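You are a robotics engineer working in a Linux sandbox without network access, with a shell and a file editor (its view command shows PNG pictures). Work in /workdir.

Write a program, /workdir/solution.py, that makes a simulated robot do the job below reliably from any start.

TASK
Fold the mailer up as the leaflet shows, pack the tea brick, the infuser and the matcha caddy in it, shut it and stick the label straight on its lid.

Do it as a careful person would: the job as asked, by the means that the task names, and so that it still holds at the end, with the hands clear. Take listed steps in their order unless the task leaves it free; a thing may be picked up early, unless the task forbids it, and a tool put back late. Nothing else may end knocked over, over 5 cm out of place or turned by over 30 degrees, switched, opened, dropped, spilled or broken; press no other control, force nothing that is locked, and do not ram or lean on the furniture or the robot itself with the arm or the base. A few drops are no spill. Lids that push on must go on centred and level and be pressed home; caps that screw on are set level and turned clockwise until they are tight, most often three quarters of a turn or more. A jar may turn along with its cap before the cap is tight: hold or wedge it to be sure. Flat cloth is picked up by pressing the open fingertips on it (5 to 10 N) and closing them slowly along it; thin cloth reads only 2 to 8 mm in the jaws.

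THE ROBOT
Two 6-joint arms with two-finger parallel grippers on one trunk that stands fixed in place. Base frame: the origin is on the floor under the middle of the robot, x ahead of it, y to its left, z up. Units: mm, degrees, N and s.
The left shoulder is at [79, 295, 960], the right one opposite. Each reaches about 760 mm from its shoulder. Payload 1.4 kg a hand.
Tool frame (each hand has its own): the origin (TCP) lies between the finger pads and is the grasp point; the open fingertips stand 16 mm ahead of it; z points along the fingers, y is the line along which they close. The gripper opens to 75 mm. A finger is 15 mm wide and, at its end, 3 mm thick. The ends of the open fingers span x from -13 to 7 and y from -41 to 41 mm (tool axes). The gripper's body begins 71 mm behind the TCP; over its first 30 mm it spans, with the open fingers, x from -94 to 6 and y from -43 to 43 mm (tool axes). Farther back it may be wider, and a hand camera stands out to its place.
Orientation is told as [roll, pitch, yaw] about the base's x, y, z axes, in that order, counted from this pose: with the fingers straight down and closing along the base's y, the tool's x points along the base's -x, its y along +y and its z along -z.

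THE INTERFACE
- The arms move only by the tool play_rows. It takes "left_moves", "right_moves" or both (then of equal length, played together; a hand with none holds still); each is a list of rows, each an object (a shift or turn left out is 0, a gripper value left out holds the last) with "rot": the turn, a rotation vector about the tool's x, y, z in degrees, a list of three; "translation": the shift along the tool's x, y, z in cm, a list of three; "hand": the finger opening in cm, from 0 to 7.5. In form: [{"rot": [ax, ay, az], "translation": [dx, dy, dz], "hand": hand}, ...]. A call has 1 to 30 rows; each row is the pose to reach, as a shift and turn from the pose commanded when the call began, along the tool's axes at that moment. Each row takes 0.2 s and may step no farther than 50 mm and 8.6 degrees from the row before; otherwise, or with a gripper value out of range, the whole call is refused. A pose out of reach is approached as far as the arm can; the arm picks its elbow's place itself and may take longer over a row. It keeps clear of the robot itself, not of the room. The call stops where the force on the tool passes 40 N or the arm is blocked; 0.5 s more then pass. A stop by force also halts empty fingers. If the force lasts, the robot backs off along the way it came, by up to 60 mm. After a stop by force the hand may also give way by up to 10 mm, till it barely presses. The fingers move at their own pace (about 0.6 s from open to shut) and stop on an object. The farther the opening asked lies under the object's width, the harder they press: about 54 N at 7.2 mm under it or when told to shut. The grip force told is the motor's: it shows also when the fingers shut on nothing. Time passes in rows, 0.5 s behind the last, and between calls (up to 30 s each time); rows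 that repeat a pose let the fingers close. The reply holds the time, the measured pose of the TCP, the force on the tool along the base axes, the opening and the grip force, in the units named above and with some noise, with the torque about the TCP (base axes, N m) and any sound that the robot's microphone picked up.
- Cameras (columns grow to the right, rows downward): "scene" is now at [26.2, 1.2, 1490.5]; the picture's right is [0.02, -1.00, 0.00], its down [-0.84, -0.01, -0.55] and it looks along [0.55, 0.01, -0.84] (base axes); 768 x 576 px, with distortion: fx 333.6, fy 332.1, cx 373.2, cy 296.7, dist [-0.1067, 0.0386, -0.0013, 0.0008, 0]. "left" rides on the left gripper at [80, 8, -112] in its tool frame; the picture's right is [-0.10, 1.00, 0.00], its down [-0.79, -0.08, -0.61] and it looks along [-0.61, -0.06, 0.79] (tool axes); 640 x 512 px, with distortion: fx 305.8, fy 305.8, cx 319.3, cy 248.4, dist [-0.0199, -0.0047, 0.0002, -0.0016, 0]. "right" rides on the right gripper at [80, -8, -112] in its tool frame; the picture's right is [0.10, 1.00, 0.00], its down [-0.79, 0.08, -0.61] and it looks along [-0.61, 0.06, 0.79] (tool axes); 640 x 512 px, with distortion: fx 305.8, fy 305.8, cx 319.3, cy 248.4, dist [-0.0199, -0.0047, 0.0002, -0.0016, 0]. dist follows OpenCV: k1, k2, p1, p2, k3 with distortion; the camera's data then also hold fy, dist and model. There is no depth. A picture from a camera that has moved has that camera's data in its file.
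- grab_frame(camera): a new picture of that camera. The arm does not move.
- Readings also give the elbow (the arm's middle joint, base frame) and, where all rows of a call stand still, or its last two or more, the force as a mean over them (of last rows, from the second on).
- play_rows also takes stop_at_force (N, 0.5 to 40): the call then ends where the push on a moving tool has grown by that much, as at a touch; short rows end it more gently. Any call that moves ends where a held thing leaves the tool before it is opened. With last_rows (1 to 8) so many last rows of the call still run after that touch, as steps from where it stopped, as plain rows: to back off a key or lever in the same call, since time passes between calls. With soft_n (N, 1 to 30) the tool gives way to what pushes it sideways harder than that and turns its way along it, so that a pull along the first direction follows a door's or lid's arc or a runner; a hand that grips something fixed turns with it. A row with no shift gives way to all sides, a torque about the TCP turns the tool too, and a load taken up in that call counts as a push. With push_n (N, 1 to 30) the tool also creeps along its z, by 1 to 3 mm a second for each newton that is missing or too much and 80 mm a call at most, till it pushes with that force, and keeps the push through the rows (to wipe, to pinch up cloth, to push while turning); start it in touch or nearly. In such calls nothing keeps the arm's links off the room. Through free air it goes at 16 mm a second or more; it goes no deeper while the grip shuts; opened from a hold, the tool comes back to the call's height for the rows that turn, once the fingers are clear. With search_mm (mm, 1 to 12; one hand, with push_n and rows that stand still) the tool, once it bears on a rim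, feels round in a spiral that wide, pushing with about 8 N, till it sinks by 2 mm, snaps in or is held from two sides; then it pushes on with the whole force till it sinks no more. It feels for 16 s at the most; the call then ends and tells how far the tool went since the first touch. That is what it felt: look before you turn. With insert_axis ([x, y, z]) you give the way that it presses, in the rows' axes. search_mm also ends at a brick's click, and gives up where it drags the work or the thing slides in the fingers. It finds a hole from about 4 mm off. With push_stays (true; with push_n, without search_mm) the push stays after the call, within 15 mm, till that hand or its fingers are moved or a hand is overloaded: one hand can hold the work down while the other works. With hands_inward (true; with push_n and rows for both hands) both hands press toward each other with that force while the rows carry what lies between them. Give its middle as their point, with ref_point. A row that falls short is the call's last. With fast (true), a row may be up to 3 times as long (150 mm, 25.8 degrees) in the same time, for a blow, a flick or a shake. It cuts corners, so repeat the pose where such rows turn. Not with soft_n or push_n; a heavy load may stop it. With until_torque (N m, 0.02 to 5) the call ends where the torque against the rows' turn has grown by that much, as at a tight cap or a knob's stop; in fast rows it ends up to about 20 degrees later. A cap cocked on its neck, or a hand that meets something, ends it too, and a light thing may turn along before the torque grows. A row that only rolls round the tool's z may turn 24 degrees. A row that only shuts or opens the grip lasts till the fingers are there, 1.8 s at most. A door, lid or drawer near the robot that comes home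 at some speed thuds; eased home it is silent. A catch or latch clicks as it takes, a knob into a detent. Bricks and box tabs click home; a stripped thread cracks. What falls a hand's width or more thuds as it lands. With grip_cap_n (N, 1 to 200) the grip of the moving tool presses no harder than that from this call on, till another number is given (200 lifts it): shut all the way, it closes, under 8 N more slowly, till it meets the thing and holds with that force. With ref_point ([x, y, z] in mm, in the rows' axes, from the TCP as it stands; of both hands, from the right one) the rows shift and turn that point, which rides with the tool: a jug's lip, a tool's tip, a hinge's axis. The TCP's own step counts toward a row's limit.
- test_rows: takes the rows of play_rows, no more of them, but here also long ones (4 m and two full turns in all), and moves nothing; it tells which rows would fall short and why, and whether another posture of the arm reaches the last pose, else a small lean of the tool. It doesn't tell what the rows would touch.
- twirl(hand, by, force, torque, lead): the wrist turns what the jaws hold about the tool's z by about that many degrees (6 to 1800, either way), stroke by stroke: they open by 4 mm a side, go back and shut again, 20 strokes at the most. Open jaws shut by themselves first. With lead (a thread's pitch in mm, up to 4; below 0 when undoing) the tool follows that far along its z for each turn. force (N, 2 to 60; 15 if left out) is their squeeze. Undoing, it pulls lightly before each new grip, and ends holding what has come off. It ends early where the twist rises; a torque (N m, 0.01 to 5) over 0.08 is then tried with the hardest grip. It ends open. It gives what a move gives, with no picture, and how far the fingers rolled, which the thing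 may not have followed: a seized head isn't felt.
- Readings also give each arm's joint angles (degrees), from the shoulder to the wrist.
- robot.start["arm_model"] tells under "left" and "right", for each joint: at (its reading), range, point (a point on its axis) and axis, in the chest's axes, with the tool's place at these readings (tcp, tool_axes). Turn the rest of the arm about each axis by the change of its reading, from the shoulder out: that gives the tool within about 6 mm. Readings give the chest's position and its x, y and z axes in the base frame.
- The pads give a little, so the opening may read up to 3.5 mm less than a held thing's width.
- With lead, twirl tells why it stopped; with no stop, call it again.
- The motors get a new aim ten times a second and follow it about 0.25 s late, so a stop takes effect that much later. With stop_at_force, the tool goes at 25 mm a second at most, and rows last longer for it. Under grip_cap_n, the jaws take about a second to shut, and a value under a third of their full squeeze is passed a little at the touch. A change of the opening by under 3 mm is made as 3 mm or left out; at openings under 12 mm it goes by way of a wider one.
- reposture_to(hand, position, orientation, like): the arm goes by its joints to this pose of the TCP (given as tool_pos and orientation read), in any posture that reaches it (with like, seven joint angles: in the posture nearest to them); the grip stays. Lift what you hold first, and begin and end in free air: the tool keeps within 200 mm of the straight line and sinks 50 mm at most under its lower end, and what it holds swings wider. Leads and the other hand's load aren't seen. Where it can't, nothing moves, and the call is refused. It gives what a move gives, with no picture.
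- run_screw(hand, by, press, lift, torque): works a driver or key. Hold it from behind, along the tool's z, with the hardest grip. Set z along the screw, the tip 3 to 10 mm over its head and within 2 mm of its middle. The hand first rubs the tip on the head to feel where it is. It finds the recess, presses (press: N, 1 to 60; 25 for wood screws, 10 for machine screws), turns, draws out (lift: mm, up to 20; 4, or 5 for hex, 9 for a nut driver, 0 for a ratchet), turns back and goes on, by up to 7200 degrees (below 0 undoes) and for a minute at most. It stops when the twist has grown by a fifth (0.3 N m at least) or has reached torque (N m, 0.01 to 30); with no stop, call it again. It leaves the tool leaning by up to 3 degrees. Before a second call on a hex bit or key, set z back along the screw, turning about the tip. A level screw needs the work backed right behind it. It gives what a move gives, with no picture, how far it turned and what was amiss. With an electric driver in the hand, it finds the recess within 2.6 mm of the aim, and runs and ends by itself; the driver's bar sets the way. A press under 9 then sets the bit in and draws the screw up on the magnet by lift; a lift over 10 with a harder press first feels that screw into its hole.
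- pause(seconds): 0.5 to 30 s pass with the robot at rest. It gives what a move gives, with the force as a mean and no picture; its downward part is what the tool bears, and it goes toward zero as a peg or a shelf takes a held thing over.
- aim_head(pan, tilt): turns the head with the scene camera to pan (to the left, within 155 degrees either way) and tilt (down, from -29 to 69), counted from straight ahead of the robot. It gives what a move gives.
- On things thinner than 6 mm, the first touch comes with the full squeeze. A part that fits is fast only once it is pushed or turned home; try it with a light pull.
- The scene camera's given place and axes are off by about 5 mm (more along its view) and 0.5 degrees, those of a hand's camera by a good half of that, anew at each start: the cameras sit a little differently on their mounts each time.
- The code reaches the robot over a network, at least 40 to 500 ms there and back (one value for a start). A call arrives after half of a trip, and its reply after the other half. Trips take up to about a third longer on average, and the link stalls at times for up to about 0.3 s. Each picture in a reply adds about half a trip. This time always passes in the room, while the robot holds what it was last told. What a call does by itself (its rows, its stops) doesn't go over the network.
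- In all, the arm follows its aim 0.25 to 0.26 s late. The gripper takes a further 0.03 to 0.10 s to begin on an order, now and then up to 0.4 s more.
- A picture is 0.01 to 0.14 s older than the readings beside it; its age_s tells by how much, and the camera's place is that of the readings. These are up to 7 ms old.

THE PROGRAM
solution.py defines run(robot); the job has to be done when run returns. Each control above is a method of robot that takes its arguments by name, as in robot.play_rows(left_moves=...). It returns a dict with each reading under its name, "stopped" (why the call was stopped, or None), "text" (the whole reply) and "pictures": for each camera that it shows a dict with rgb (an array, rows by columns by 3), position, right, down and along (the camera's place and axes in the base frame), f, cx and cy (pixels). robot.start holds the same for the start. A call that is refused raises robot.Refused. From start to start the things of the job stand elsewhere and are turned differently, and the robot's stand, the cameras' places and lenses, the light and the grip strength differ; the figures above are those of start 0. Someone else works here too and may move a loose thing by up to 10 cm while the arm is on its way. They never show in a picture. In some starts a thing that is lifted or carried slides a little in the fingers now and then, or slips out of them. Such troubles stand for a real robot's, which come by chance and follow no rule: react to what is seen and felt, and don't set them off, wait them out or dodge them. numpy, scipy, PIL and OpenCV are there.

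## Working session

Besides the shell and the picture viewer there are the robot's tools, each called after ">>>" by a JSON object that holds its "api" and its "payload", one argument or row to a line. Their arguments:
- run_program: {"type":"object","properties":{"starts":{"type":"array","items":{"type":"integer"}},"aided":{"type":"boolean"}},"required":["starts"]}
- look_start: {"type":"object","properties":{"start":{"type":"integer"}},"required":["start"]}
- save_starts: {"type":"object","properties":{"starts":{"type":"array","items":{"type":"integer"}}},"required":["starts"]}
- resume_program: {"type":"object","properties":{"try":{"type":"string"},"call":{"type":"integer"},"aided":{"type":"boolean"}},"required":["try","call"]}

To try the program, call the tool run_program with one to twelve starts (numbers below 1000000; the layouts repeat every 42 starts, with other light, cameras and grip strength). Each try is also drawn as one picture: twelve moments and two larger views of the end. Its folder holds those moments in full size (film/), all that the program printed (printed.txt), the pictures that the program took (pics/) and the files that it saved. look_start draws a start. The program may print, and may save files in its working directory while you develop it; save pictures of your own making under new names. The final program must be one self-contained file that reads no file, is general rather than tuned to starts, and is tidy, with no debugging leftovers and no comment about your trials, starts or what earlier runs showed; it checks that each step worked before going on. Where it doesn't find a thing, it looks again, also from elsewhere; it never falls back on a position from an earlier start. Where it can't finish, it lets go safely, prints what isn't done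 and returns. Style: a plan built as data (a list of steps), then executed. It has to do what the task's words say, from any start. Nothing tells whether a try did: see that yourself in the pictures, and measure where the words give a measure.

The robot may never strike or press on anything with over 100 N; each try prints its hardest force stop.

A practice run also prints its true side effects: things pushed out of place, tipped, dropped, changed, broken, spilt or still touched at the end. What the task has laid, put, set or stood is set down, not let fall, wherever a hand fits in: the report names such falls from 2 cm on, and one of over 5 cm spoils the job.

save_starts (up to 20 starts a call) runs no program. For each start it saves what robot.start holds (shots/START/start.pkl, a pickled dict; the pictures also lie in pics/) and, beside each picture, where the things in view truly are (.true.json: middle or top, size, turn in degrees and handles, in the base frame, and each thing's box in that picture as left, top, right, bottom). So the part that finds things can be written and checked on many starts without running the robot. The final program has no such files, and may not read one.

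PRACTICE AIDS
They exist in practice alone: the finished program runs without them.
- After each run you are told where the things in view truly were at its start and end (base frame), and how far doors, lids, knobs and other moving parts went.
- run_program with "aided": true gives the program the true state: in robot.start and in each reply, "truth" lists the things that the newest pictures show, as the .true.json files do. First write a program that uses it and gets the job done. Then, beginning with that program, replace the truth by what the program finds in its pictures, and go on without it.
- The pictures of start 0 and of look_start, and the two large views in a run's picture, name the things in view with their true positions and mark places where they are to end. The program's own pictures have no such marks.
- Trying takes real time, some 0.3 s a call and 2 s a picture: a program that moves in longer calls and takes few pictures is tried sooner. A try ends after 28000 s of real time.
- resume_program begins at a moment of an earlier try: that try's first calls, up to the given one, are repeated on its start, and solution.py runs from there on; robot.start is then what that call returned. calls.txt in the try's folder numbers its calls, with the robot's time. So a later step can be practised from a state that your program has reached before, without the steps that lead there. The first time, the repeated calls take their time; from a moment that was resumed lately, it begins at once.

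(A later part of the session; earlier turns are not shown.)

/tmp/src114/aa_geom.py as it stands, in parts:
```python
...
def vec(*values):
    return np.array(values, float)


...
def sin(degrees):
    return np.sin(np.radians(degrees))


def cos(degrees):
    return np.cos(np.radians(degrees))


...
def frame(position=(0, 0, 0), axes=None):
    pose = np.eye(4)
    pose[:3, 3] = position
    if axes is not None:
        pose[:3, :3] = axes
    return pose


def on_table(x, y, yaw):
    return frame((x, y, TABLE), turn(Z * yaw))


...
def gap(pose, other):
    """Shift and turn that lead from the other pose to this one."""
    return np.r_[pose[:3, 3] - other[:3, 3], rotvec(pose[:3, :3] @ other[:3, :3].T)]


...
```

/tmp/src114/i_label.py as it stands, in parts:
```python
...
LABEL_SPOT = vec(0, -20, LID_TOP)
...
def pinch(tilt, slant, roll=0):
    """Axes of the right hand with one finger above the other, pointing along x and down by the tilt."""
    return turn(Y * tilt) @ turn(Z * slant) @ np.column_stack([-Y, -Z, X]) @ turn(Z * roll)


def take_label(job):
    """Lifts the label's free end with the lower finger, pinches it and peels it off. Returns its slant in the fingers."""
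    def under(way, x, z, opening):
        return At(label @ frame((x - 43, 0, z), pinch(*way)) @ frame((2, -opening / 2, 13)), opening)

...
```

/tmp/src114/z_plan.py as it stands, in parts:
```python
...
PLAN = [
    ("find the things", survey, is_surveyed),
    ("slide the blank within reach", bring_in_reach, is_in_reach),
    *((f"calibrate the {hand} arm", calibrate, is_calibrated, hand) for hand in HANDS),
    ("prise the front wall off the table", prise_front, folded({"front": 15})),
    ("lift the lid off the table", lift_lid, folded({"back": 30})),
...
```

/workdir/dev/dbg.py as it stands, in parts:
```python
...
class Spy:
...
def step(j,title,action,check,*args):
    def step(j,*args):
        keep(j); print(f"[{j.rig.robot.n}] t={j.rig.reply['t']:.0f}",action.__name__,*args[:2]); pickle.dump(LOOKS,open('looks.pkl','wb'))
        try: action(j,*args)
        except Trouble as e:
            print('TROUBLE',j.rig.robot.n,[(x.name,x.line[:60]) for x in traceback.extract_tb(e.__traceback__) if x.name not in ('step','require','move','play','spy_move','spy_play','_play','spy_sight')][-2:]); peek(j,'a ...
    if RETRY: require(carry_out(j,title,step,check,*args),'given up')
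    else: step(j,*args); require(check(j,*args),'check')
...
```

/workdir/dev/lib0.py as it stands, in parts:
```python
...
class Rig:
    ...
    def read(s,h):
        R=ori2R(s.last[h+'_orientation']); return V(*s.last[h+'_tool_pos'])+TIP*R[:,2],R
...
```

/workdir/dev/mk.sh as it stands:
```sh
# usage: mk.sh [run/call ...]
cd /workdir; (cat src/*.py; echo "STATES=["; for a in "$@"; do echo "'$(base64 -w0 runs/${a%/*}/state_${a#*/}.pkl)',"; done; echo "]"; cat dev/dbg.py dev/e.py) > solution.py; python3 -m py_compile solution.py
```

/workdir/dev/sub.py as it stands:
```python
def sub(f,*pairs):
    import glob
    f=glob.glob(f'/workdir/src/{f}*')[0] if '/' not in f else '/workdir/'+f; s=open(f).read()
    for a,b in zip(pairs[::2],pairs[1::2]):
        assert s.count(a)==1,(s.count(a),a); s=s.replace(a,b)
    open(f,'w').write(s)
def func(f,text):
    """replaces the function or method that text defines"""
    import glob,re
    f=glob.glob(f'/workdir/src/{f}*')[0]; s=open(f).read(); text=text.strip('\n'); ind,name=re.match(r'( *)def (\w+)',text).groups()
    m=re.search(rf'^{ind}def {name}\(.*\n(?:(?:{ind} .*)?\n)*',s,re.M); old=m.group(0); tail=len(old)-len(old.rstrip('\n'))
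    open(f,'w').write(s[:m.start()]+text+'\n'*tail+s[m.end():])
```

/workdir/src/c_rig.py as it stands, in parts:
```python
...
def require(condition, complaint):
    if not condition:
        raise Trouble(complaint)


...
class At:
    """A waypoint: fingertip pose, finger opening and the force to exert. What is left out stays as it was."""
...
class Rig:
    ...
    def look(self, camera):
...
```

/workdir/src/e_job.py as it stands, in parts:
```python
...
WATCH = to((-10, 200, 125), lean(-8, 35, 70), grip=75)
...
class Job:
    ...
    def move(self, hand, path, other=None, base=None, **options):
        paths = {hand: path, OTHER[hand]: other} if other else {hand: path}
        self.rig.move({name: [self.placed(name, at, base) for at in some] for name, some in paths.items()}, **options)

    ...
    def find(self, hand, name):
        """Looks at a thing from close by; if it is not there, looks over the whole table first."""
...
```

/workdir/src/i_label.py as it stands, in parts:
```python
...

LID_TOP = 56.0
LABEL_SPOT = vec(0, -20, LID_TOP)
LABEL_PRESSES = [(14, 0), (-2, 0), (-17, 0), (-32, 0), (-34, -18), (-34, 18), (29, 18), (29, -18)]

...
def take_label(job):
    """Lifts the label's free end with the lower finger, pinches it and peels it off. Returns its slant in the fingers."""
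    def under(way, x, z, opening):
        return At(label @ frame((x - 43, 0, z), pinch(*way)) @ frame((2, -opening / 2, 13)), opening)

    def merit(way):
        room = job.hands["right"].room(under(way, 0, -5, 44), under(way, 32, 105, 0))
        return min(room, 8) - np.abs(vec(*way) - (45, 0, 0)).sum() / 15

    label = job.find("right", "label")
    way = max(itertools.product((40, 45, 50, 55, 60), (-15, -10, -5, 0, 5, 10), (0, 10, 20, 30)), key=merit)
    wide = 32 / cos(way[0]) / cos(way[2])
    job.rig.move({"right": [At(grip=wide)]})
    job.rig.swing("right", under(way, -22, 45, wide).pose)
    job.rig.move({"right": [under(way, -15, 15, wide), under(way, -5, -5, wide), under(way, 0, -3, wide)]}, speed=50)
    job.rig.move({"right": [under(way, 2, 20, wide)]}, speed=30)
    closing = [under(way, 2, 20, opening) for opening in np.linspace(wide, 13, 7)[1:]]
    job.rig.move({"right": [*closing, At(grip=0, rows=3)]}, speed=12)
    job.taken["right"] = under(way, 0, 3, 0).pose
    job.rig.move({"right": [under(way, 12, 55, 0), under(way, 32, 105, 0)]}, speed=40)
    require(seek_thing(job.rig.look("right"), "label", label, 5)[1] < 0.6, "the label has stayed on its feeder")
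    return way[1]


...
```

View /tmp/a.png

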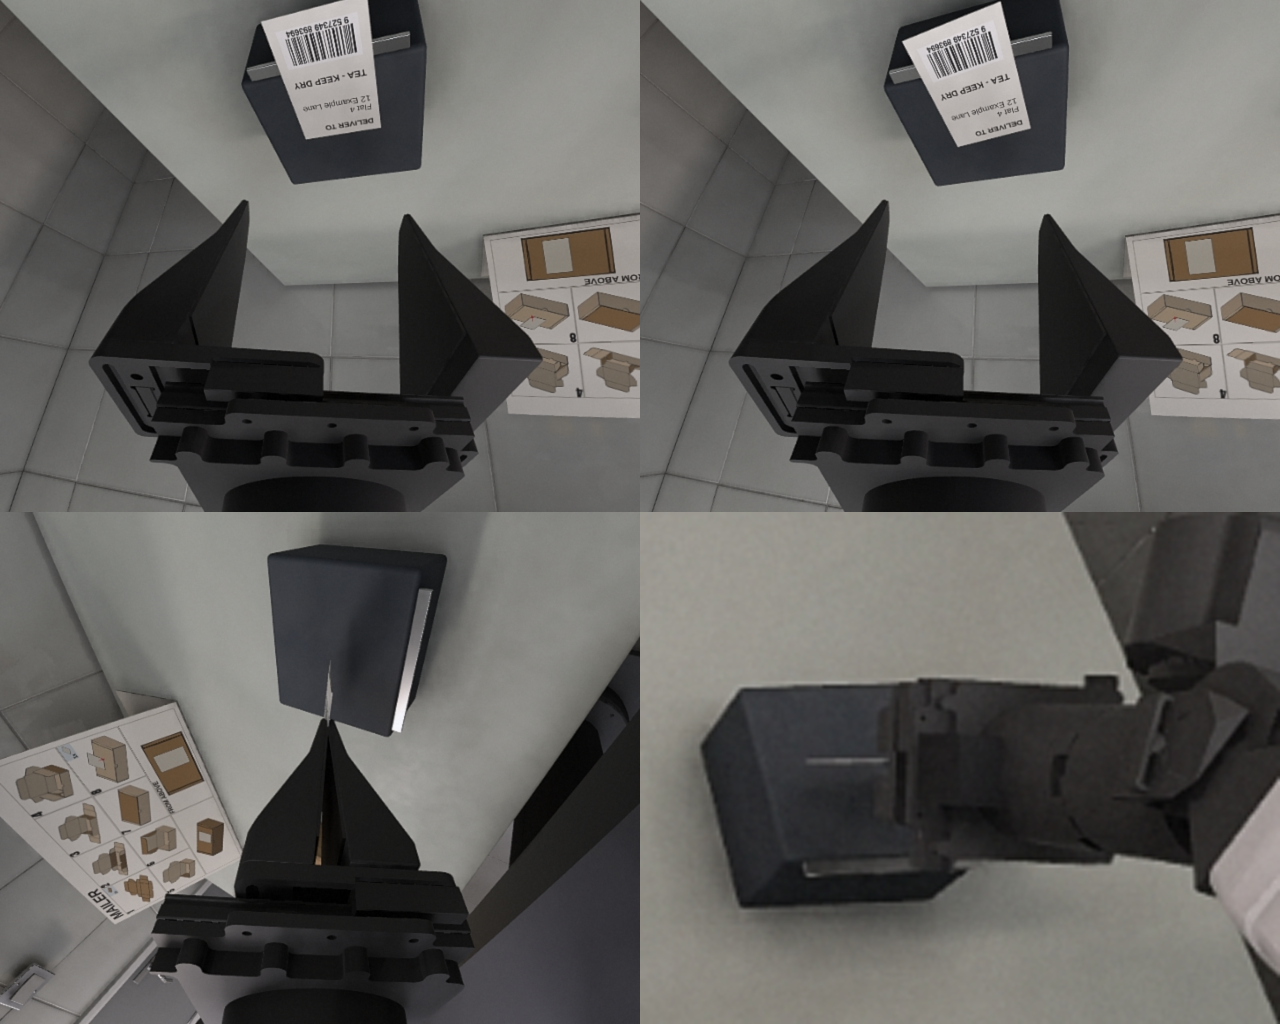

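```bash
cd /workdir && cat dev/dbg.py | cut -c1-220 | head -70; grep -n -A14 "stick the label" runs/116_start153/log.txt | cut -c1-230 | head -24
```

```text
import time,pickle,os,sys,traceback,base64
np.set_printoptions(precision=1,suppress=True,linewidth=170)
NAMES={'front':'front wall','back':'back wall','lid':'lid','tuck':'tuck flap',**{f'{s} {a}':f'{s} {b}' for s in HANDS for a,b in (('front ear','front ear'),('back ear','back ear'),('outer','outer wall'),('top','wall top'
def N(v,d=0): return '('+','.join(f'{x:.{d}f}'.replace('-0','0') if round(x,d)==0 else f'{x:.{d}f}' for x in np.ravel(v))+')'
def xyw(b): return N([b[0,3],b[1,3],atan(b[1,0],b[0,0])])
def ab(k): return 'tilt' if k=='base' else ''.join(w[0] for w in k.split())
class Spy:
    def __init__(s,robot,n=0):
        s._r=robot; s.start=robot.start if 'left_tool_pos' in robot.start else robot.pause(seconds=0.5); n+='left_tool_pos' not in robot.start; s.Refused=robot.Refused; s.n=n; s.T={t['name']:t for t in robot.start.get('t
    def __getattr__(s,name):
        def f(**k):
            try: r=getattr(s._r,name)(**k)
            except s.Refused as e: print('   REFUSED',name,str(e)[:200]); raise
            s.n+=1
            if name=='grab_frame':
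                s.T={t['name']:t for t in r.get('truth',[])}; s.all.update(s.T); s.fresh.update(s.T); s.derive()
            else:
                s.fresh={}
                extra=[l[:150] for l in r['text'].split('\n') if not l.startswith(('t:','left_','right_','chest','head','left joints','right joints','stops so far'))]
                if extra: print('   NOTE',s.n,extra)
            return r
        return f
    def box(s):
        m=s.all['mailer']; return on_table(*m['centre'][:2],m['yaw']+90)
    def derive(s):
        if 'mailer' not in s.all: return
        T=s.fresh; I=inverse(s.box())
        def put(n,v):
            if 'axis' not in T.get('mailer '+n,{}): T['mailer '+n]=s.all['mailer '+n]=dict(now=v)
        for h,sg in SIDE.items():
            for w,k in (('back',1),('front',-1)):
                t=T.get(f'mailer {h} {w} ear')
                if t: a=I[:3,:3]@t['axis']*sg; put(w+' wall',(atan(k*a[2],a[0])+60)%360-60)
            t=T.get(f'mailer {h} lid wing')
            if t:
                a=I[:3,:3]@t['axis']*sg; p=carry(I,t['pivot'])-53*a; put('back wall',atan(p[2]-1.4,p[0]-55.5)); put('lid',(atan(a[2],a[0])+60)%360-60-T['mailer back wall']['now'])
    def folds(s): return {k:s.fresh['mailer '+n]['now'] for k,n in NAMES.items() if 'mailer '+n in s.fresh}
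LOOKS=[]; PEEK=[]; LAST={}
_take=Rig.take
def take(g,r):
    g.reply=r; return _take(g,r)
Rig.take=take
_look=Rig.look
def look(g,c):
    p=_look(g,c); H=g.hands.get(c)
    LOOKS.append(dict(n=g.robot.n,cam=c,pose=p.pose,tint=g.tints[c],hand=H and dict(H.__dict__),box=JOB.box,folds=dict(JOB.folds),expected=dict(JOB.expected),locked=set(JOB.locked),T=dict(g.robot.fresh),all=dict(g.robot.
    return p
Rig.look=look
def where():
    st=[x for x in traceback.extract_stack() if x.filename.endswith('solution.py')]; names=[x.name for x in st]
    return '>'.join(n for n in names[max([i for i,n in enumerate(names) if n in('step','go')],default=0)+1:] if n not in ('where','look','move','spy_move','peek','sight','spy_sight','<listcomp>'))
_fit=fit_mailer
def fit_mailer(*a,**k):
    r=_fit(*a,**k); LAST.setdefault('fits',[]).append(r); return r
_sight=Job.sight
def spy_sight(j,*a,**k):
    LAST['fits']=[]
    try: return _sight(j,*a,**k)
    finally:
        f,u,sh=max(LAST['fits'],key=lambda r:(r[0]['box'] is j.box,r[0]['support'])); R=j.rig.robot; T=R.folds()
        print(f'  {R.n} sight',N(np.array(sh)*100),xyw(f['box']),'d'+N(gap(f['box'],R.box())[[0,1,5]]) if 'mailer' in R.fresh else '',
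              ' '.join(f"{ab(k)}={f[k]:.0f}"+(f"/{T[k]:.0f}" if k in T and abs(T[k]-f[k])>1.5 else '' if k in T else '?') for k in j.folds if k not in j.locked and k in f),
              ' '.join(f'!{ab(k)}={v:.0f}' for k,v in T.items() if abs(v-j.folds.get(k,0))>4 and (k not in j.folds or (k in j.locked and abs(v-j.folds[k])>12))))
Job.sight=spy_sight
def keep(j): 
    g=j.rig; pickle.dump(dict(n=g.robot.n,t=g.reply['t'],hands={h:H.__dict__ for h,H in g.hands.items()},all=g.robot.all,rig=dict(tints=g.tints,head_error=g.head_error),job={k:v for k,v in j.__dict__.items() if k not in(
def peek(j,tag='',cams=('scene','left','right')):
    I=inverse(j.box); g=j.rig
    for c in cams: g.look(c)
```

```bash
cd /workdir && sed -n '71,200p' dev/dbg.py | cut -c1-260; for s in 116_start153 116_start129 116_start147 116_start144 116_start151 109_start27 109_start45; do echo == $s; grep -E "take_label|seek label" runs/$s/log.txt | cut -c1-200 | tail -6; done
```

```text
    R=g.robot
    print('    ',R.n,tag,' '.join(f"{h[0]}{N((I@H.pose)[:3,3])}d{N(I[:3,:3]@gap(H.pose,H.goal)[:3])}F{N(I[:3,:3]@H.force)}g{H.opening}" for h,H in g.hands.items() if h in SHOW),
       ' '.join(f'{ab(k)}={v:.0f}' for k,v in R.folds().items() if (abs(v-j.folds[k])>12 if k in j.locked or (k.endswith('outer') and k.replace('outer','inner') in j.locked) else abs(v)>3)),'box'+N(gap(R.box(),j.box)[[0,1,5]]) if 'mailer' in R.fresh else ''); 
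_move=Rig.move
def spy_move(g,paths,*a,**k):
    _move(g,paths,*a,**k); w=where()
    for key,cams in PEEK:
        if key in w and 'inspect' not in w and 'stand_back' not in w: peek(JOB,w.split('>')[-1],[c for c in cams if c!='hand']+(list(paths)[:1] if 'hand' in cams else [])); break
Rig.move=spy_move
def step(j,title,action,check,*args):
    def step(j,*args):
        keep(j); print(f"[{j.rig.robot.n}] t={j.rig.reply['t']:.0f}",action.__name__,*args[:2]); pickle.dump(LOOKS,open('looks.pkl','wb'))
        try: action(j,*args)
        except Trouble as e:
            print('TROUBLE',j.rig.robot.n,[(x.name,x.line[:60]) for x in traceback.extract_tb(e.__traceback__) if x.name not in ('step','require','move','play','spy_move','spy_play','_play','spy_sight')][-2:]); peek(j,'after'); raise
    if RETRY: require(carry_out(j,title,step,check,*args),'given up')
    else: step(j,*args); require(check(j,*args),'check')
_seek=seek_thing
def seek_thing(p,name,*a):
    q,s=_seek(p,name,*a); R=JOB.rig.robot; t=R.fresh.get(name); o=''
    if t and 'mailer' in R.all:
        W=JOB.box@inverse(R.box()); o='d'+N(np.r_[(q[:3,3]-carry(W,t['centre']))[:2],((atan(q[1,0],q[0,0])-t['yaw']+(name!='label')*90)%180-90)*bool(THINGS[name][2])])+' at'+N(np.r_[carry(inverse(R.box()),t['centre']),(t.get('yaw',0)-R.all['mailer']['yaw']+45)
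    if 'survey' not in where(): print(f'  {R.n} seek',name,f'{s:.2f}',o)
    return q,s
RETRY=True; SHOW=set(HANDS)
def steps(j,a,b=None):
    for s in PLAN[a:b]: step(j,*s)
def run(robot):
    global JOB
    sys.stdout=open('log.txt','w',1); robot=Spy(robot); g=Rig(robot); g.reply=robot.start; JOB=j=Job(g)
    if STATES and g.reply['t']>1:
        S=min((pickle.loads(base64.b64decode(x)) for x in STATES),key=lambda S:abs(S.get('t',g.reply['t'])-g.reply['t'])+sum(np.abs(gap(S['hands'][h]['reading'],g.hands[h].reading)).sum() for h in HANDS)); robot.n+=S['n']; robot.all={**S['all'],**robot.T}
        for h in HANDS: g.hands[h].__dict__.update(S['hands'][h])
        g.__dict__.update(S['rig']); j.__dict__.update(S['job']); g.take(g.reply)
    try: go(j); keep(j); print(f"[{robot.n}] t={g.reply['t']:.0f} END")
    except Trouble as e: print('STOP',robot.n,e)
    except BaseException: print('\n'.join(l[:160] for l in traceback.format_exc(limit=-3).split('\n') if l.strip(' ~^')))
    pickle.dump(LOOKS,open('looks.pkl','wb'))
def hands(j,tag=''):
    I=inverse(j.box); print('    ',j.rig.robot.n,tag,' '.join(f"{h[0]}{N((I@H.pose)[:3,3])}d{N(I[:3,:3]@gap(H.pose,H.goal)[:3])}P{N(I[:3,:3]@H.push)}F{N(I[:3,:3]@H.force)}g{H.opening}" for h,H in j.hands.items() if h in SHOW))
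SPLIT={}
_play=Rig.play
TR=open('trace.txt','w',1)
_play0=_play
def _play(g,rows,options):
    C={h:[s[2] for s in g.hands[h].follow(some)] for h,some in rows.items()}; before={h:g.hands[h].reading for h in rows}
    try: return _play0(g,rows,options)
    except Trouble as e:
        m=re.search(r'row (\d+)',str(e))
        if m:
            for h in rows: c=C[h][int(m[1])-1]; print('   STOPPED',h,N(gap(c,before[h])),N(arm_angles(h,c)-arm_angles(h,before[h])),file=TR)
        raise
    finally:
        I=inverse(JOB.box); print(g.robot.n,where().replace('>spy_play>_play',''),' '.join(f"{h[0]}{N((I@H.pose)[:3,3])}d{N(I[:3,:3]@gap(H.pose,H.goal)[:3])}"+(f"P{N(I[:3,:3]@H.push)}e{np.abs(arm_angles(h,H.command)-H.angles).max():.0f}" if H.push.any() else '
def spy_play(g,rows,options):
    w=where(); n=[v for k,v in SPLIT.items() if k in w and 'stand_back' not in w and 'inspect' not in w]
    if not n: return _play(g,rows,options)
    r=_play(g,{h:s[:n[0]] for h,s in rows.items()},options); (peek(JOB,'',SPLIT['cams']) if 'cams' in SPLIT else hands(JOB)); return r
Rig.play=spy_play
== 116_start153
  335 seek label 0.91 d(-4,2,-1) at(-84,-418,75,1,0)
  342 seek label 0.03 d(-32,24,-15) at(-77,-419,138,-9,64)
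  365 seek label 0.95 d(-1,0,0) at(-2,-22,56,2,2)
== 116_start129
  338 seek label 0.93 d(-5,0,-1) at(-100,-394,75,6,0)
  345 seek label 0.04 d(-32,16,-37) at(-94,-392,137,-3,65)
  368 seek label 0.90 d(-2,-2,0) at(0,-19,56,0,2)
== 116_start147
  339 seek label 0.93 d(-3,2,-1) at(-97,-394,75,-26,0)
  346 seek label -0.22 d(-18,-5,-88) at(-78,-399,148,-26,49)
  369 seek label 0.94 d(-1,-1,-1) at(0,-22,56,1,2)
== 116_start144
  322 seek label 0.93 d(0,-3,1) at(-26,-326,75,1,0)
  329 seek label 0.05 d(-33,15,-40) at(-14,-323,138,2,60)
  352 seek label 0.94 d(-2,-2,1) at(0,-21,56,-1,2)
== 116_start151
  355 seek label 0.95 d(0,0,2) at(113,-269,75,3,0)
  362 seek label 0.02 d(-40,16,-41) at(132,-264,146,4,50)
  385 seek label 0.93 d(-1,2,0) at(0,-19,56,0,2)
== 109_start27
     371 take_label l(5,196,125)d(-1,-3,-1)F(-4,-1,-2)g75.0 r(-98,-422,74)d(-1,-1,-2)F(-6,1,0)g64.5 l=91 box(2,-1,0)
     373 take_label l(5,196,125)d(-1,-3,-1)F(-4,-1,0)g75.0 r(-95,-421,101)d(0,-1,1)F(0,-1,-4)g64.5 l=91 box(2,-1,0)
     375 take_label l(5,196,125)d(-1,-3,-1)F(-3,-1,0)g75.0 r(-112,-415,92)d(5,1,5)F(0,0,2)g0.0 l=91 box(2,-1,0)
     377 take_label l(5,196,126)d(-1,-3,-1)F(-3,-1,-1)g75.0 r(-93,-415,166)d(-1,0,-3)F(-2,0,-2)g0.0 l=91 box(2,-1,0)
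  378 seek label 0.02 d(-32,22,-28) at(-77,-414,136,-9,64)
  401 seek label 0.90 d(-2,0,0) at(-1,-22,56,0,2)
== 109_start45
     369 take_label l(7,199,125)d(0,1,-2)F(-3,-1,1)g74.8 r(-125,-399,74)d(-3,0,-3)F(-3,0,-1)g64.6 l=92 box(2,5,1)
     371 take_label l(7,199,125)d(0,1,-1)F(-3,0,0)g74.8 r(-121,-400,101)d(-1,-2,1)F(-2,0,-2)g64.6 l=92 box(2,5,1)
     373 take_label l(8,199,125)d(0,1,-1)F(-3,-1,0)g74.8 r(-138,-395,91)d(5,1,5)F(1,0,2)g0.1 l=92 box(2,5,1)
     375 take_label l(8,199,125)d(0,1,-1)F(-4,-1,-1)g74.8 r(-120,-393,165)d(-1,0,-4)F(-5,0,-4)g0.1 l=92 box(2,5,1)
  376 seek label 0.03 d(-29,14,-25) at(-106,-390,136,-5,64)
  399 seek label 0.90 d(-1,-1,0) at(3,-22,56,0,2)
```

```bash
cd /workdir && for d in runs/109_start*; do echo -n "$d "; grep -E "take_label" $d/log.txt | awk '{print $4}' | tail -3 | head -2 | sed 's/^r([^)]*)//' | tr '\n' ' '; echo; done
python3 - <<'E'
exec(open('dev/sub.py').read())
sub('i_', '''    label = job.find("right", "label")
''','''    label = job.find("right", "label")
    require(np.linalg.norm(gap(label, job.box)[:2]) > 100, "the label already sticks on the mailer")
''',
'''    wide = 32 / cos(way[0]) / cos(way[2])
''','''    wide = 32 / cos(way[0]) / cos(way[2])
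    raised = 22 - LABEL_OVERHANG * cos(way[0]), LABEL_OVERHANG * sin(way[0])
''',
'[under(way, 2, 20, wide)]','[under(way, *raised, wide)]',
'under(way, 2, 20, opening)','under(way, *raised, opening)',
'LID_TOP = 56.0\n','LID_TOP = 56.0\nLABEL_OVERHANG = 28.0\n')
E
cp dev/e.py dev/e_full.py
cat > dev/e.py <<'E'
PEEK=[('take_label',())]
SHOW={'right'}
def go(j):
    step(j,*PLAN[0]); step(j,*PLAN[1]); step(j,*PLAN[3])
    j.move('right',[WATCH],base=on_table(410,0,0))
    slant=take_label(j); B=on_table(395,0,0)
    def lay(tilt, angle, up=0, back=0):
        tip = LABEL_SPOT + vec(40.5 - back - 74 * cos(angle), slant / 2, up + 74 * sin(angle))
        return At(B @ frame(tip, pinch(tilt, slant)) @ frame(-X))
    j.rig.move({"right": [lay(50, 54, 50), lay(50, 54, 8)]})
    for c in ('scene','right'): j.rig.look(c)
    print('HELD',j.rig.robot.fresh.get('label'))
E
sh dev/mk.sh
```

```text
runs/109_start22 d(0,1,0)F(0,0,-3)g45.6 d(-2,-1,-1)F(-1,-2,1)g0.1 
runs/109_start25 d(0,2,0)F(-1,2,-3)g45.6 d(-1,-3,-2)F(0,-1,2)g0.3 
runs/109_start26 d(1,1,0)F(0,1,-4)g45.0 d(-2,-1,-2)F(1,-1,2)g0.1 
runs/109_start27 d(0,-1,1)F(0,-1,-4)g64.5 d(5,1,5)F(0,0,2)g0.0 
runs/109_start29 d(0,1,0)F(0,0,-2)g45.6 d(-2,-1,-2)F(-1,-1,2)g0.4 
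runs/109_start31 d(0,-1,2)F(1,1,-2)g55.7 d(2,0,4)F(2,0,1)g0.2 
runs/109_start45 d(-1,-2,1)F(-2,0,-2)g64.6 d(5,1,5)F(1,0,2)g0.1 
runs/109_start63 d(1,1,1)F(-1,1,-3)g45.6 d(-2,-2,-2)F(2,-2,0)g0.1 
runs/109_start64 d(0,1,0)F(0,-1,-3)g45.5 d(-2,-1,-2)F(0,-2,1)g0.3 
runs/109_start65 
runs/109_start68 d(1,2,1)F(0,0,-3)g45.6 d(-2,-2,-3)F(-1,-1,2)g0.4 
runs/109_start73 d(0,-1,1)F(0,1,-3)g55.6 d(1,-1,3)F(1,0,1)g0.1 
```

>>> {"api": "run_program", "payload": {
  "starts": [195,27,153,3,45,129,40,41,38,21,191,18],
  "aided": true
}}

```text
start 195: the program ran to its end; ended at 81 s after 49 calls; force stops 0; side effects: to label is still touched; picture: runs/122_start195/film.png
truly, at the start (base frame, mm): mailer middle [306.0, -11.0, 741.0], turned -84.0 degrees; tea brick middle [354.0, 318.0, 755.0], turned -84.0 degrees; mailer inside top [310.0, -11.0, 743.0], turned -84.0 degrees; infuser middle [436.0, 324.0, 757.0], turned -88.0 degrees; matcha caddy middle [273.0, 325.0, 757.0], turned -88.0 degrees; label middle [310.0, -390.0, 815.0], turned -89.0 degrees; mailer front wall middle [224.0, -20.0, 741.0], turned to 0.0 degrees (shut 90.0, open 0.0); mailer right front ear middle [237.0, -134.0, 741.0], turned to -0.0 degrees (shut 90.0, open 0.0); mailer right outer wall middle [319.0, -132.0, 741.0], turned to -0.0 degrees (shut 90.0, open 0.0); mailer back wall middle [389.0, -2.0, 741.0], turned to -0.0 degrees (shut 90.0, open 0.0); mailer right wall top middle [323.0, -162.0, 741.0], turned to 0.0 degrees (shut 90.0, open 0.0); mailer left front ear middle [212.0, 93.0, 741.0], turned to -0.0 degrees (shut 90.0, open 0.0); mailer left outer wall middle [293.0, 109.0, 741.0], turned to -0.0 degrees (shut 90.0, open 0.0); mailer right back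 ear middle [400.0, -116.0, 741.0], turned to 0.0 degrees (shut 90.0, open 0.0); mailer right inner wall middle [326.0, -192.0, 741.0], turned to 0.0 degrees (shut 90.0, open 0.0); mailer left wall top middle [289.0, 140.0, 741.0], turned to 0.0 degrees (shut 90.0, open 0.0)
truly, at the end (base frame, mm): mailer middle [350.0, -23.0, 742.0], turned -73.0 degrees; tea brick middle [354.0, 318.0, 755.0], turned -84.0 degrees; mailer inside top [354.0, -22.0, 743.0], turned -73.0 degrees; infuser middle [436.0, 324.0, 757.0], turned -88.0 degrees; matcha caddy middle [273.0, 325.0, 757.0], turned -88.0 degrees; label middle [409.0, -20.0, 834.0], turned -90.0 degrees; mailer back wall middle [430.0, 1.0, 741.0], turned to -0.0 degrees (shut 90.0, open 0.0); mailer front wall middle [271.0, -46.0, 741.0], turned to 0.0 degrees (shut 90.0, open 0.0); mailer right outer wall middle [384.0, -139.0, 742.0], turned to 0.0 degrees (shut 90.0, open 0.0); mailer right back ear middle [461.0, -109.0, 742.0], turned to 0.0 degrees (shut 90.0, open 0.0); mailer left outer wall middle [315.0, 93.0, 742.0], turned to 0.0 degrees (shut 90.0, open 0.0); mailer left back ear middle [396.0, 110.0, 742.0], turned to 0.0 degrees (shut 90.0, open 0.0); mailer lid middle [507.0, 24.0, 742.0], turned to 0.0 degrees (shut 90.0, open 0.0); mailer right front ear middle [304.0, -156.0, 742.0], turned to 0.0 degrees (shut 90.0, open 0.0); mailer left wall top middle [307.0, 123.0, 742.0], turned to -0.0 degrees (shut 90.0, open 0.0); mailer left front ear middle [239.0, 63.0, 742.0], turned to 0.0 degrees (shut 90.0, open 0.0)
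truly, parts that move: mailer front wall turns from 90 (shut) to 0 (open) degrees: 0 at the start, 0 to 0 on the way, 0 at the end; mailer right front ear turns from 90 (shut) to 0 (open) degrees: -0 at the start, -0 to -0 on the way, 0 at the end; mailer right outer wall turns from 90 (shut) to 0 (open) degrees: -0 at the start, -0 to -0 on the way, 0 at the end; mailer back wall turns from 90 (shut) to 0 (open) degrees: -0 at the start, -0 to -0 on the way, -0 at the end; mailer right wall top turns from 90 (shut) to 0 (open) degrees: 0 at the start, 0 to 0 on the way, -0 at the end; mailer left front ear turns from 90 (shut) to 0 (open) degrees: -0 at the start, -0 to -0 on the way, 0 at the end; mailer left outer wall turns from 90 (shut) to 0 (open) degrees: -0 at the start, -0 to -0 on the way, 0 at the end; mailer right back ear turns from 90 (shut) to 0 (open) degrees: 0 at the start, 0 to 0 on the way, 0 at the end

start 27: the program ran to its end; ended at 72 s after 49 calls; force stops 0; side effects: to label is still touched; picture: runs/122_start27/film.png
truly, at the start (base frame, mm): mailer middle [306.0, -12.0, 741.0], turned -84.0 degrees; tea brick middle [354.0, 318.0, 755.0], turned -84.0 degrees; mailer inside top [310.0, -11.0, 743.0], turned -84.0 degrees; infuser middle [437.0, 324.0, 757.0], turned -88.0 degrees; matcha caddy middle [273.0, 324.0, 757.0], turned -88.0 degrees; label middle [310.0, -390.0, 815.0], turned -90.0 degrees; mailer right outer wall middle [319.0, -132.0, 741.0], turned to -0.0 degrees (shut 90.0, open 0.0); mailer left inner wall middle [286.0, 170.0, 741.0], turned to 0.0 degrees (shut 90.0, open 0.0); mailer right wall top middle [323.0, -162.0, 741.0], turned to 0.0 degrees (shut 90.0, open 0.0);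 mailer right back ear middle [400.0, -116.0, 741.0], turned to 0.0 degrees (shut 90.0, open 0.0); mailer left wall top middle [289.0, 139.0, 741.0], turned to 0.0 degrees (shut 90.0, open 0.0); mailer right front ear middle [237.0, -134.0, 741.0], turned to -0.0 degrees (shut 90.0, open 0.0); mailer right inner wall middle [326.0, -193.0, 741.0], turned to 0.0 degrees (shut 90.0, open 0.0); mailer left back ear middle [375.0, 111.0, 741.0], turned to 0.0 degrees (shut 90.0, open 0.0); mailer left outer wall middle [293.0, 109.0, 741.0], turned to -0.0 degrees (shut 90.0, open 0.0); order tray middle [359.0, 322.0, 744.0], turned -88.0 degrees
truly, at the end (base frame, mm): mailer middle [352.0, -21.0, 742.0], turned -72.0 degrees; tea brick middle [354.0, 318.0, 755.0], turned -84.0 degrees; mailer inside top [355.0, -20.0, 743.0], turned -72.0 degrees; infuser middle [437.0, 324.0, 757.0], turned -88.0 degrees; matcha caddy middle [273.0, 324.0, 757.0], turned -88.0 degrees; label middle [410.0, -19.0, 839.0], turned -90.0 degrees; mailer back wall middle [431.0, 4.0, 741.0], turned to -0.0 degrees (shut 90.0, open 0.0); mailer front wall middle [273.0, -47.0, 741.0], turned to -0.0 degrees (shut 90.0, open 0.0); mailer right outer wall middle [389.0, -136.0, 742.0], turned to 0.0 degrees (shut 90.0, open 0.0); mailer right back ear middle [465.0, -105.0, 741.0], turned to -0.0 degrees (shut 90.0, open 0.0); mailer left back ear middle [394.0, 113.0, 742.0], turned to 0.0 degrees (shut 90.0, open 0.0); mailer left outer wall middle [314.0, 94.0, 742.0], turned to 0.0 degrees (shut 90.0, open 0.0); mailer lid middle [508.0, 30.0, 742.0], turned to 0.0 degrees (shut 90.0, open 0.0); mailer right front ear middle [309.0, -155.0, 742.0], turned to 0.0 degrees (shut 90.0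, open 0.0); mailer right lid wing middle [541.0, -67.0, 742.0], turned to 0.1 degrees (shut 90.0, open 0.0); mailer left wall top middle [305.0, 123.0, 742.0], turned to -0.0 degrees (shut 90.0, open 0.0)
truly, parts that move: mailer right outer wall turns from 90 (shut) to 0 (open) degrees: -0 at the start, -0 to -0 on the way, 0 at the end; mailer left inner wall turns from 90 (shut) to 0 (open) degrees: 0 at the start, 0 to 0 on the way, -0 at the end; mailer right wall top turns from 90 (shut) to 0 (open) degrees: 0 at the start, 0 to 0 on the way, 0 at the end; mailer right back ear turns from 90 (shut) to 0 (open) degrees: 0 at the start, 0 to 0 on the way, -0 at the end; mailer left wall top turns from 90 (shut) to 0 (open) degrees: 0 at the start, 0 to 0 on the way, -0 at the end; mailer right front ear turns from 90 (shut) to 0 (open) degrees: -0 at the start, -0 to -0 on the way, 0 at the end; mailer right inner wall turns from 90 (shut) to 0 (open) degrees: 0 at the start, 0 to 0 on the way, 0 at the end; mailer left back ear turns from 90 (shut) to 0 (open) degrees: 0 at the start, 0 to 0 on the way, 0 at the end

start 153: the program ran to its end; ended at 76 s after 49 calls; force stops 0; side effects: to label is still touched; picture: runs/122_start153/film.png
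truly, at the start (base frame, mm): mailer middle [306.0, -11.0, 741.0], turned -84.0 degrees; tea brick middle [354.0, 318.0, 755.0], turned -84.0 degrees; mailer inside top [310.0, -11.0, 743.0], turned -84.0 degrees; infuser middle [436.0, 324.0, 757.0], turned -88.0 degrees; matcha caddy middle [273.0, 325.0, 757.0], turned -88.0 degrees; label middle [310.0, -390.0, 815.0], turned -89.0 degrees; mailer front wall middle [224.0, -20.0, 741.0], turned to 0.0 degrees (shut 90.0, open 0.0); mailer right front ear middle [237.0, -134.0, 741.0], turned to -0.0 degrees (shut 90.0, open 0.0); mailer right outer wall middle [319.0, -132.0, 741.0], turned to -0.0 degrees (shut 90.0, open 0.0); mailer right wall top middle [323.0, -162.0, 741.0], turned to 0.0 degrees (shut 90.0, open 0.0); mailer back wall middle [389.0, -2.0, 741.0], turned to -0.0 degrees (shut 90.0, open 0.0); mailer right back ear middle [400.0, -116.0, 741.0], turned to 0.0 degrees (shut 90.0, open 0.0); mailer right inner wall middle [326.0, -192.0, 741.0], turned to 0.0 degrees (shut 90.0, open 0.0); mailer left front ear middle [212.0, 93.0, 741.0], turned to -0.0 degrees (shut 90.0, open 0.0); mailer left outer wall middle [293.0, 109.0, 741.0], turned to -0.0 degrees (shut 90.0, open 0.0); mailer left inner wall middle [286.0, 170.0, 741.0], turned to 0.0 degrees (shut 90.0, open 0.0)
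truly, at the end (base frame, mm): mailer middle [349.0, -17.0, 741.0], turned -72.0 degrees; tea brick middle [354.0, 318.0, 755.0], turned -84.0 degrees; mailer inside top [353.0, -16.0, 743.0], turned -72.0 degrees; infuser middle [436.0, 324.0, 757.0], turned -88.0 degrees; matcha caddy middle [273.0, 325.0, 757.0], turned -88.0 degrees; label middle [406.0, -18.0, 837.0], turned -90.0 degrees; mailer back wall middle [428.0, 9.0, 741.0], turned to -0.0 degrees (shut 90.0, open 0.0); mailer front wall middle [270.0, -43.0, 741.0], turned to -0.0 degrees (shut 90.0, open 0.0); mailer right outer wall middle [387.0, -132.0, 742.0], turned to 0.0 degrees (shut 90.0, open 0.0); mailer right back ear middle [462.0, -100.0, 741.0], turned to 0.0 degrees (shut 90.0, open 0.0); mailer left outer wall middle [311.0, 98.0, 742.0], turned to 0.0 degrees (shut 90.0, open 0.0); mailer left back ear middle [391.0, 117.0, 741.0], turned to 0.0 degrees (shut 90.0, open 0.0); mailer lid middle [505.0, 34.0, 742.0], turned to 0.0 degrees (shut 90.0, open 0.0); mailer right front ear middle [307.0, -151.0, 742.0], turned to 0.0 degrees (shut 90.0, open 0.0); mailer right lid wing middle [538.0, -62.0, 742.0], turned to 0.0 degrees (shut 90.0, open 0.0); mailer left wall top middle [301.0, 127.0, 742.0], turned to 0.0 degrees (shut 90.0, open 0.0)
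truly, parts that move: mailer front wall turns from 90 (shut) to 0 (open) degrees: 0 at the start, 0 to 0 on the way, -0 at the end; mailer right front ear turns from 90 (shut) to 0 (open) degrees: -0 at the start, -0 to -0 on the way, 0 at the end; mailer right outer wall turns from 90 (shut) to 0 (open) degrees: -0 at the start, -0 to -0 on the way, 0 at the end; mailer right wall top turns from 90 (shut) to 0 (open) degrees: 0 at the start, 0 to 0 on the way, -0 at the end; mailer back wall turns from 90 (shut) to 0 (open) degrees: -0 at the start, -0 to -0 on the way, -0 at the end; mailer right back ear turns from 90 (shut) to 0 (open) degrees: 0 at the start, 0 to 0 on the way, 0 at the end; mailer right inner wall turns from 90 (shut) to 0 (open) degrees: 0 at the start, 0 to 0 on the way, -0 at the end; mailer left front ear turns from 90 (shut) to 0 (open) degrees: -0 at the start, -0 to -0 on the way, 0 at the end

start 3: the program ran to its end; ended at 70 s after 49 calls; force stops 0; side effects: to label is still touched; picture: runs/122_start3/film.png
truly, at the start (base frame, mm): mailer middle [284.0, -55.0, 741.0], turned -71.0 degrees; tea brick middle [408.0, 300.0, 755.0], turned 76.0 degrees; mailer inside top [288.0, -54.0, 743.0], turned -71.0 degrees; infuser middle [328.0, 322.0, 757.0], turned 72.0 degrees; matcha caddy middle [482.0, 267.0, 757.0], turned 72.0 degrees; label middle [299.0, -394.0, 815.0], turned -84.0 degrees; mailer right outer wall middle [324.0, -169.0, 741.0], turned to -0.0 degrees (shut 90.0, open 0.0); mailer right wall top middle [334.0, -198.0, 741.0], turned to 0.0 degrees (shut 90.0, open 0.0); mailer right back ear middle [399.0, -136.0, 741.0], turned to 0.0 degrees (shut 90.0, open 0.0); mailer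 right front ear middle [245.0, -190.0, 741.0], turned to -0.0 degrees (shut 90.0, open 0.0); mailer back wall middle [363.0, -27.0, 741.0], turned to -0.0 degrees (shut 90.0, open 0.0); mailer front wall middle [206.0, -82.0, 741.0], turned to 0.0 degrees (shut 90.0, open 0.0); mailer right inner wall middle [344.0, -227.0, 741.0], turned to 0.0 degrees (shut 90.0, open 0.0); mailer right lid wing middle [474.0, -97.0, 741.0], turned to 0.0 degrees (shut 90.0, open 0.0); mailer lid middle [439.0, -1.0, 741.0], turned to -0.0 degrees (shut 90.0, open 0.0); mailer left outer wall middle [244.0, 59.0, 741.0], turned to -0.0 degrees (shut 90.0, open 0.0)
truly, at the end (base frame, mm): mailer middle [373.0, -29.0, 742.0], turned -69.0 degrees; tea brick middle [408.0, 300.0, 755.0], turned 76.0 degrees; mailer inside top [376.0, -28.0, 743.0], turned -69.0 degrees; infuser middle [328.0, 322.0, 757.0], turned 72.0 degrees; matcha caddy middle [482.0, 267.0, 757.0], turned 72.0 degrees; label middle [404.0, -20.0, 838.0], turned -90.0 degrees; mailer back wall middle [450.0, 0.0, 742.0], turned to -0.0 degrees (shut 90.0, open 0.0); mailer front wall middle [295.0, -59.0, 742.0], turned to 0.0 degrees (shut 90.0, open 0.0); mailer left outer wall middle [329.0, 84.0, 742.0], turned to 0.0 degrees (shut 90.0, open 0.0); mailer right outer wall middle [416.0, -142.0, 742.0], turned to 0.0 degrees (shut 90.0, open 0.0); mailer left back ear middle [408.0, 106.0, 742.0], turned to 0.0 degrees (shut 90.0, open 0.0); mailer left front ear middle [256.0, 48.0, 742.0], turned to 0.0 degrees (shut 90.0, open 0.0); mailer right back ear middle [490.0, -107.0, 741.0], turned to -0.0 degrees (shut 90.0, open 0.0); mailer left wall top middle [318.0, 112.0, 742.0], turned to -0.0 degrees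 (shut 90.0, open 0.0); mailer right front ear middle [337.0, -165.0, 742.0], turned to 0.0 degrees (shut 90.0, open 0.0); mailer lid middle [526.0, 29.0, 742.0], turned to 0.0 degrees (shut 90.0, open 0.0)
truly, parts that move: mailer right outer wall turns from 90 (shut) to 0 (open) degrees: -0 at the start, -0 to -0 on the way, 0 at the end; mailer right wall top turns from 90 (shut) to 0 (open) degrees: 0 at the start, 0 to 0 on the way, 0 at the end; mailer right back ear turns from 90 (shut) to 0 (open) degrees: 0 at the start, 0 to 0 on the way, -0 at the end; mailer right front ear turns from 90 (shut) to 0 (open) degrees: -0 at the start, -0 to -0 on the way, 0 at the end; mailer back wall turns from 90 (shut) to 0 (open) degrees: -0 at the start, -0 to -0 on the way, -0 at the end; mailer front wall turns from 90 (shut) to 0 (open) degrees: 0 at the start, 0 to 0 on the way, 0 at the end; mailer right inner wall turns from 90 (shut) to 0 (open) degrees: 0 at the start, 0 to 0 on the way, 0 at the end; mailer right lid wing turns from 90 (shut) to 0 (open) degrees: 0 at the start, 0 to 0.1 on the way, 0.1 at the end

start 45: the program ran to its end; ended at 83 s after 49 calls; force stops 0; side effects: to label is still touched; picture: runs/122_start45/film.png
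truly, at the start (base frame, mm): mailer middle [284.0, -55.0, 741.0], turned -71.0 degrees; tea brick middle [408.0, 301.0, 755.0], turned 76.0 degrees; mailer inside top [288.0, -53.0, 743.0], turned -71.0 degrees; infuser middle [328.0, 322.0, 757.0], turned 72.0 degrees; matcha caddy middle [482.0, 268.0, 757.0], turned 72.0 degrees; label middle [299.0, -394.0, 815.0], turned -84.0 degrees; order tray middle [402.0, 298.0, 744.0], turned 72.0 degrees; mailer left back ear middle [324.0, 80.0, 741.0], turned to 0.0 degrees (shut 90.0, open 0.0); mailer left inner wall middle [224.0, 117.0, 741.0], turned to 0.0 degrees (shut 90.0, open 0.0); mailer left lid wing middle [407.0, 96.0, 741.0], turned to 0.0 degrees (shut 90.0, open 0.0); mailer front wall middle [206.0, -82.0, 741.0], turned to 0.0 degrees (shut 90.0, open 0.0); mailer left wall top middle [234.0, 89.0, 741.0], turned to 0.0 degrees (shut 90.0, open 0.0); mailer back wall middle [363.0, -27.0, 741.0], turned to -0.0 degrees (shut 90.0, open 0.0); mailer left outer wall middle [244.0, 60.0, 741.0], turned to -0.0 degrees (shut 90.0, open 0.0); mailer right outer wall middle [324.0, -169.0, 741.0], turned to -0.0 degrees (shut 90.0, open 0.0); mailer right front ear middle [245.0, -189.0, 741.0], turned to -0.0 degrees (shut 90.0, open 0.0)
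truly, at the end (base frame, mm): mailer middle [382.0, -26.0, 741.0], turned -70.0 degrees; tea brick middle [408.0, 301.0, 755.0], turned 76.0 degrees; mailer inside top [386.0, -25.0, 743.0], turned -70.0 degrees; infuser middle [328.0, 322.0, 757.0], turned 72.0 degrees; matcha caddy middle [482.0, 268.0, 757.0], turned 72.0 degrees; label middle [409.0, -13.0, 839.0], turned -89.0 degrees; mailer back wall middle [460.0, 3.0, 742.0], turned to 0.0 degrees (shut 90.0, open 0.0); mailer front wall middle [304.0, -55.0, 742.0], turned to -0.0 degrees (shut 90.0, open 0.0); mailer left outer wall middle [339.0, 87.0, 742.0], turned to 0.0 degrees (shut 90.0, open 0.0); mailer left back ear middle [418.0, 109.0, 742.0], turned to 0.0 degrees (shut 90.0, open 0.0); mailer right outer wall middle [424.0, -139.0, 742.0], turned to 0.0 degrees (shut 90.0, open 0.0); mailer left front ear middle [265.0, 52.0, 742.0], turned to 0.0 degrees (shut 90.0, open 0.0); mailer left wall top middle [329.0, 116.0, 742.0], turned to -0.0 degrees (shut 90.0, open 0.0); mailer right back ear middle [498.0, -105.0, 741.0], turned to -0.0 degrees (shut 90.0, open 0.0); mailer right front ear middle [345.0, -162.0, 742.0], turned to 0.1 degrees (shut 90.0, open 0.0); mailer lid middle [536.0, 31.0, 742.0], turned to 0.0 degrees (shut 90.0, open 0.0)
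truly, parts that move: mailer left back ear turns from 90 (shut) to 0 (open) degrees: 0 at the start, 0 to 0 on the way, 0 at the end; mailer left inner wall turns from 90 (shut) to 0 (open) degrees: 0 at the start, 0 to 0 on the way, -0 at the end; mailer left lid wing turns from 90 (shut) to 0 (open) degrees: 0 at the start, 0 to 0.1 on the way, 0.1 at the end; mailer front wall turns from 90 (shut) to 0 (open) degrees: 0 at the start, 0 to 0 on the way, -0 at the end; mailer left wall top turns from 90 (shut) to 0 (open) degrees: 0 at the start, 0 to 0 on the way, -0 at the end; mailer back wall turns from 90 (shut) to 0 (open) degrees: -0 at the start, -0 to -0 on the way, 0 at the end; mailer left outer wall turns from 90 (shut) to 0 (open) degrees: -0 at the start, -0 to -0 on the way, 0 at the end; mailer right outer wall turns from 90 (shut) to 0 (open) degrees: -0 at the start, -0 to -0 on the way, 0 at the end

start 129: the program ran to its end; ended at 76 s after 49 calls; force stops 0; side effects: to label is still touched; picture: runs/122_start129/film.png
truly, at the start (base frame, mm): mailer middle [284.0, -55.0, 741.0], turned -71.0 degrees; tea brick middle [408.0, 300.0, 755.0], turned 76.0 degrees; mailer inside top [288.0, -54.0, 743.0], turned -71.0 degrees; infuser middle [328.0, 322.0, 757.0], turned 72.0 degrees; matcha caddy middle [482.0, 267.0, 757.0], turned 72.0 degrees; label middle [299.0, -394.0, 815.0], turned -84.0 degrees; order tray middle [402.0, 298.0, 744.0], turned 72.0 degrees; mailer front wall middle [206.0, -82.0, 741.0], turned to 0.0 degrees (shut 90.0, open 0.0); mailer left inner wall middle [224.0, 117.0, 741.0], turned to 0.0 degrees (shut 90.0, open 0.0); mailer left back ear middle [324.0, 80.0, 741.0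], turned to 0.0 degrees (shut 90.0, open 0.0); mailer right front ear middle [245.0, -190.0, 741.0], turned to -0.0 degrees (shut 90.0, open 0.0); mailer right outer wall middle [324.0, -169.0, 741.0], turned to -0.0 degrees (shut 90.0, open 0.0); mailer left lid wing middle [407.0, 96.0, 741.0], turned to 0.0 degrees (shut 90.0, open 0.0); mailer back wall middle [363.0, -27.0, 741.0], turned to -0.0 degrees (shut 90.0, open 0.0); mailer left wall top middle [234.0, 89.0, 741.0], turned to 0.0 degrees (shut 90.0, open 0.0); mailer right wall top middle [334.0, -198.0, 741.0], turned to 0.0 degrees (shut 90.0, open 0.0)
truly, at the end (base frame, mm): mailer middle [381.0, -29.0, 742.0], turned -70.0 degrees; tea brick middle [408.0, 300.0, 755.0], turned 76.0 degrees; mailer inside top [384.0, -27.0, 743.0], turned -70.0 degrees; infuser middle [328.0, 322.0, 757.0], turned 72.0 degrees; matcha caddy middle [482.0, 267.0, 757.0], turned 72.0 degrees; label middle [405.0, -17.0, 838.0], turned -89.0 degrees; mailer back wall middle [459.0, 0.0, 741.0], turned to -0.0 degrees (shut 90.0, open 0.0); mailer front wall middle [303.0, -57.0, 742.0], turned to 0.0 degrees (shut 90.0, open 0.0); mailer left outer wall middle [338.0, 85.0, 742.0], turned to 0.0 degrees (shut 90.0, open 0.0); mailer right outer wall middle [423.0, -142.0, 742.0], turned to 0.0 degrees (shut 90.0, open 0.0); mailer left back ear middle [417.0, 107.0, 741.0], turned to 0.0 degrees (shut 90.0, open 0.0); mailer left front ear middle [264.0, 50.0, 742.0], turned to 0.0 degrees (shut 90.0, open 0.0); mailer left wall top middle [328.0, 114.0, 742.0], turned to -0.0 degrees (shut 90.0, open 0.0); mailer right back ear middle [497.0, -107.0, 741.0], turned to -0.0 degrees (shut 90.0, open 0.0); mailer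 right front ear middle [344.0, -164.0, 742.0], turned to 0.0 degrees (shut 90.0, open 0.0); mailer lid middle [535.0, 29.0, 742.0], turned to 0.0 degrees (shut 90.0, open 0.0)
truly, parts that move: mailer front wall turns from 90 (shut) to 0 (open) degrees: 0 at the start, 0 to 0 on the way, 0 at the end; mailer left inner wall turns from 90 (shut) to 0 (open) degrees: 0 at the start, 0 to 0 on the way, -0 at the end; mailer left back ear turns from 90 (shut) to 0 (open) degrees: 0 at the start, 0 to 0 on the way, 0 at the end; mailer right front ear turns from 90 (shut) to 0 (open) degrees: -0 at the start, -0 to -0 on the way, 0 at the end; mailer right outer wall turns from 90 (shut) to 0 (open) degrees: -0 at the start, -0 to -0 on the way, 0 at the end; mailer left lid wing turns from 90 (shut) to 0 (open) degrees: 0 at the start, 0 to 0 on the way, 0 at the end; mailer back wall turns from 90 (shut) to 0 (open) degrees: -0 at the start, -0 to -0 on the way, -0 at the end; mailer left wall top turns from 90 (shut) to 0 (open) degrees: 0 at the start, 0 to 0 on the way, -0 at the end

start 40: the program ran to its end; ended at 87 s after 54 calls; force stops 0; side effects: to label is still touched; picture: runs/122_start40/film.png
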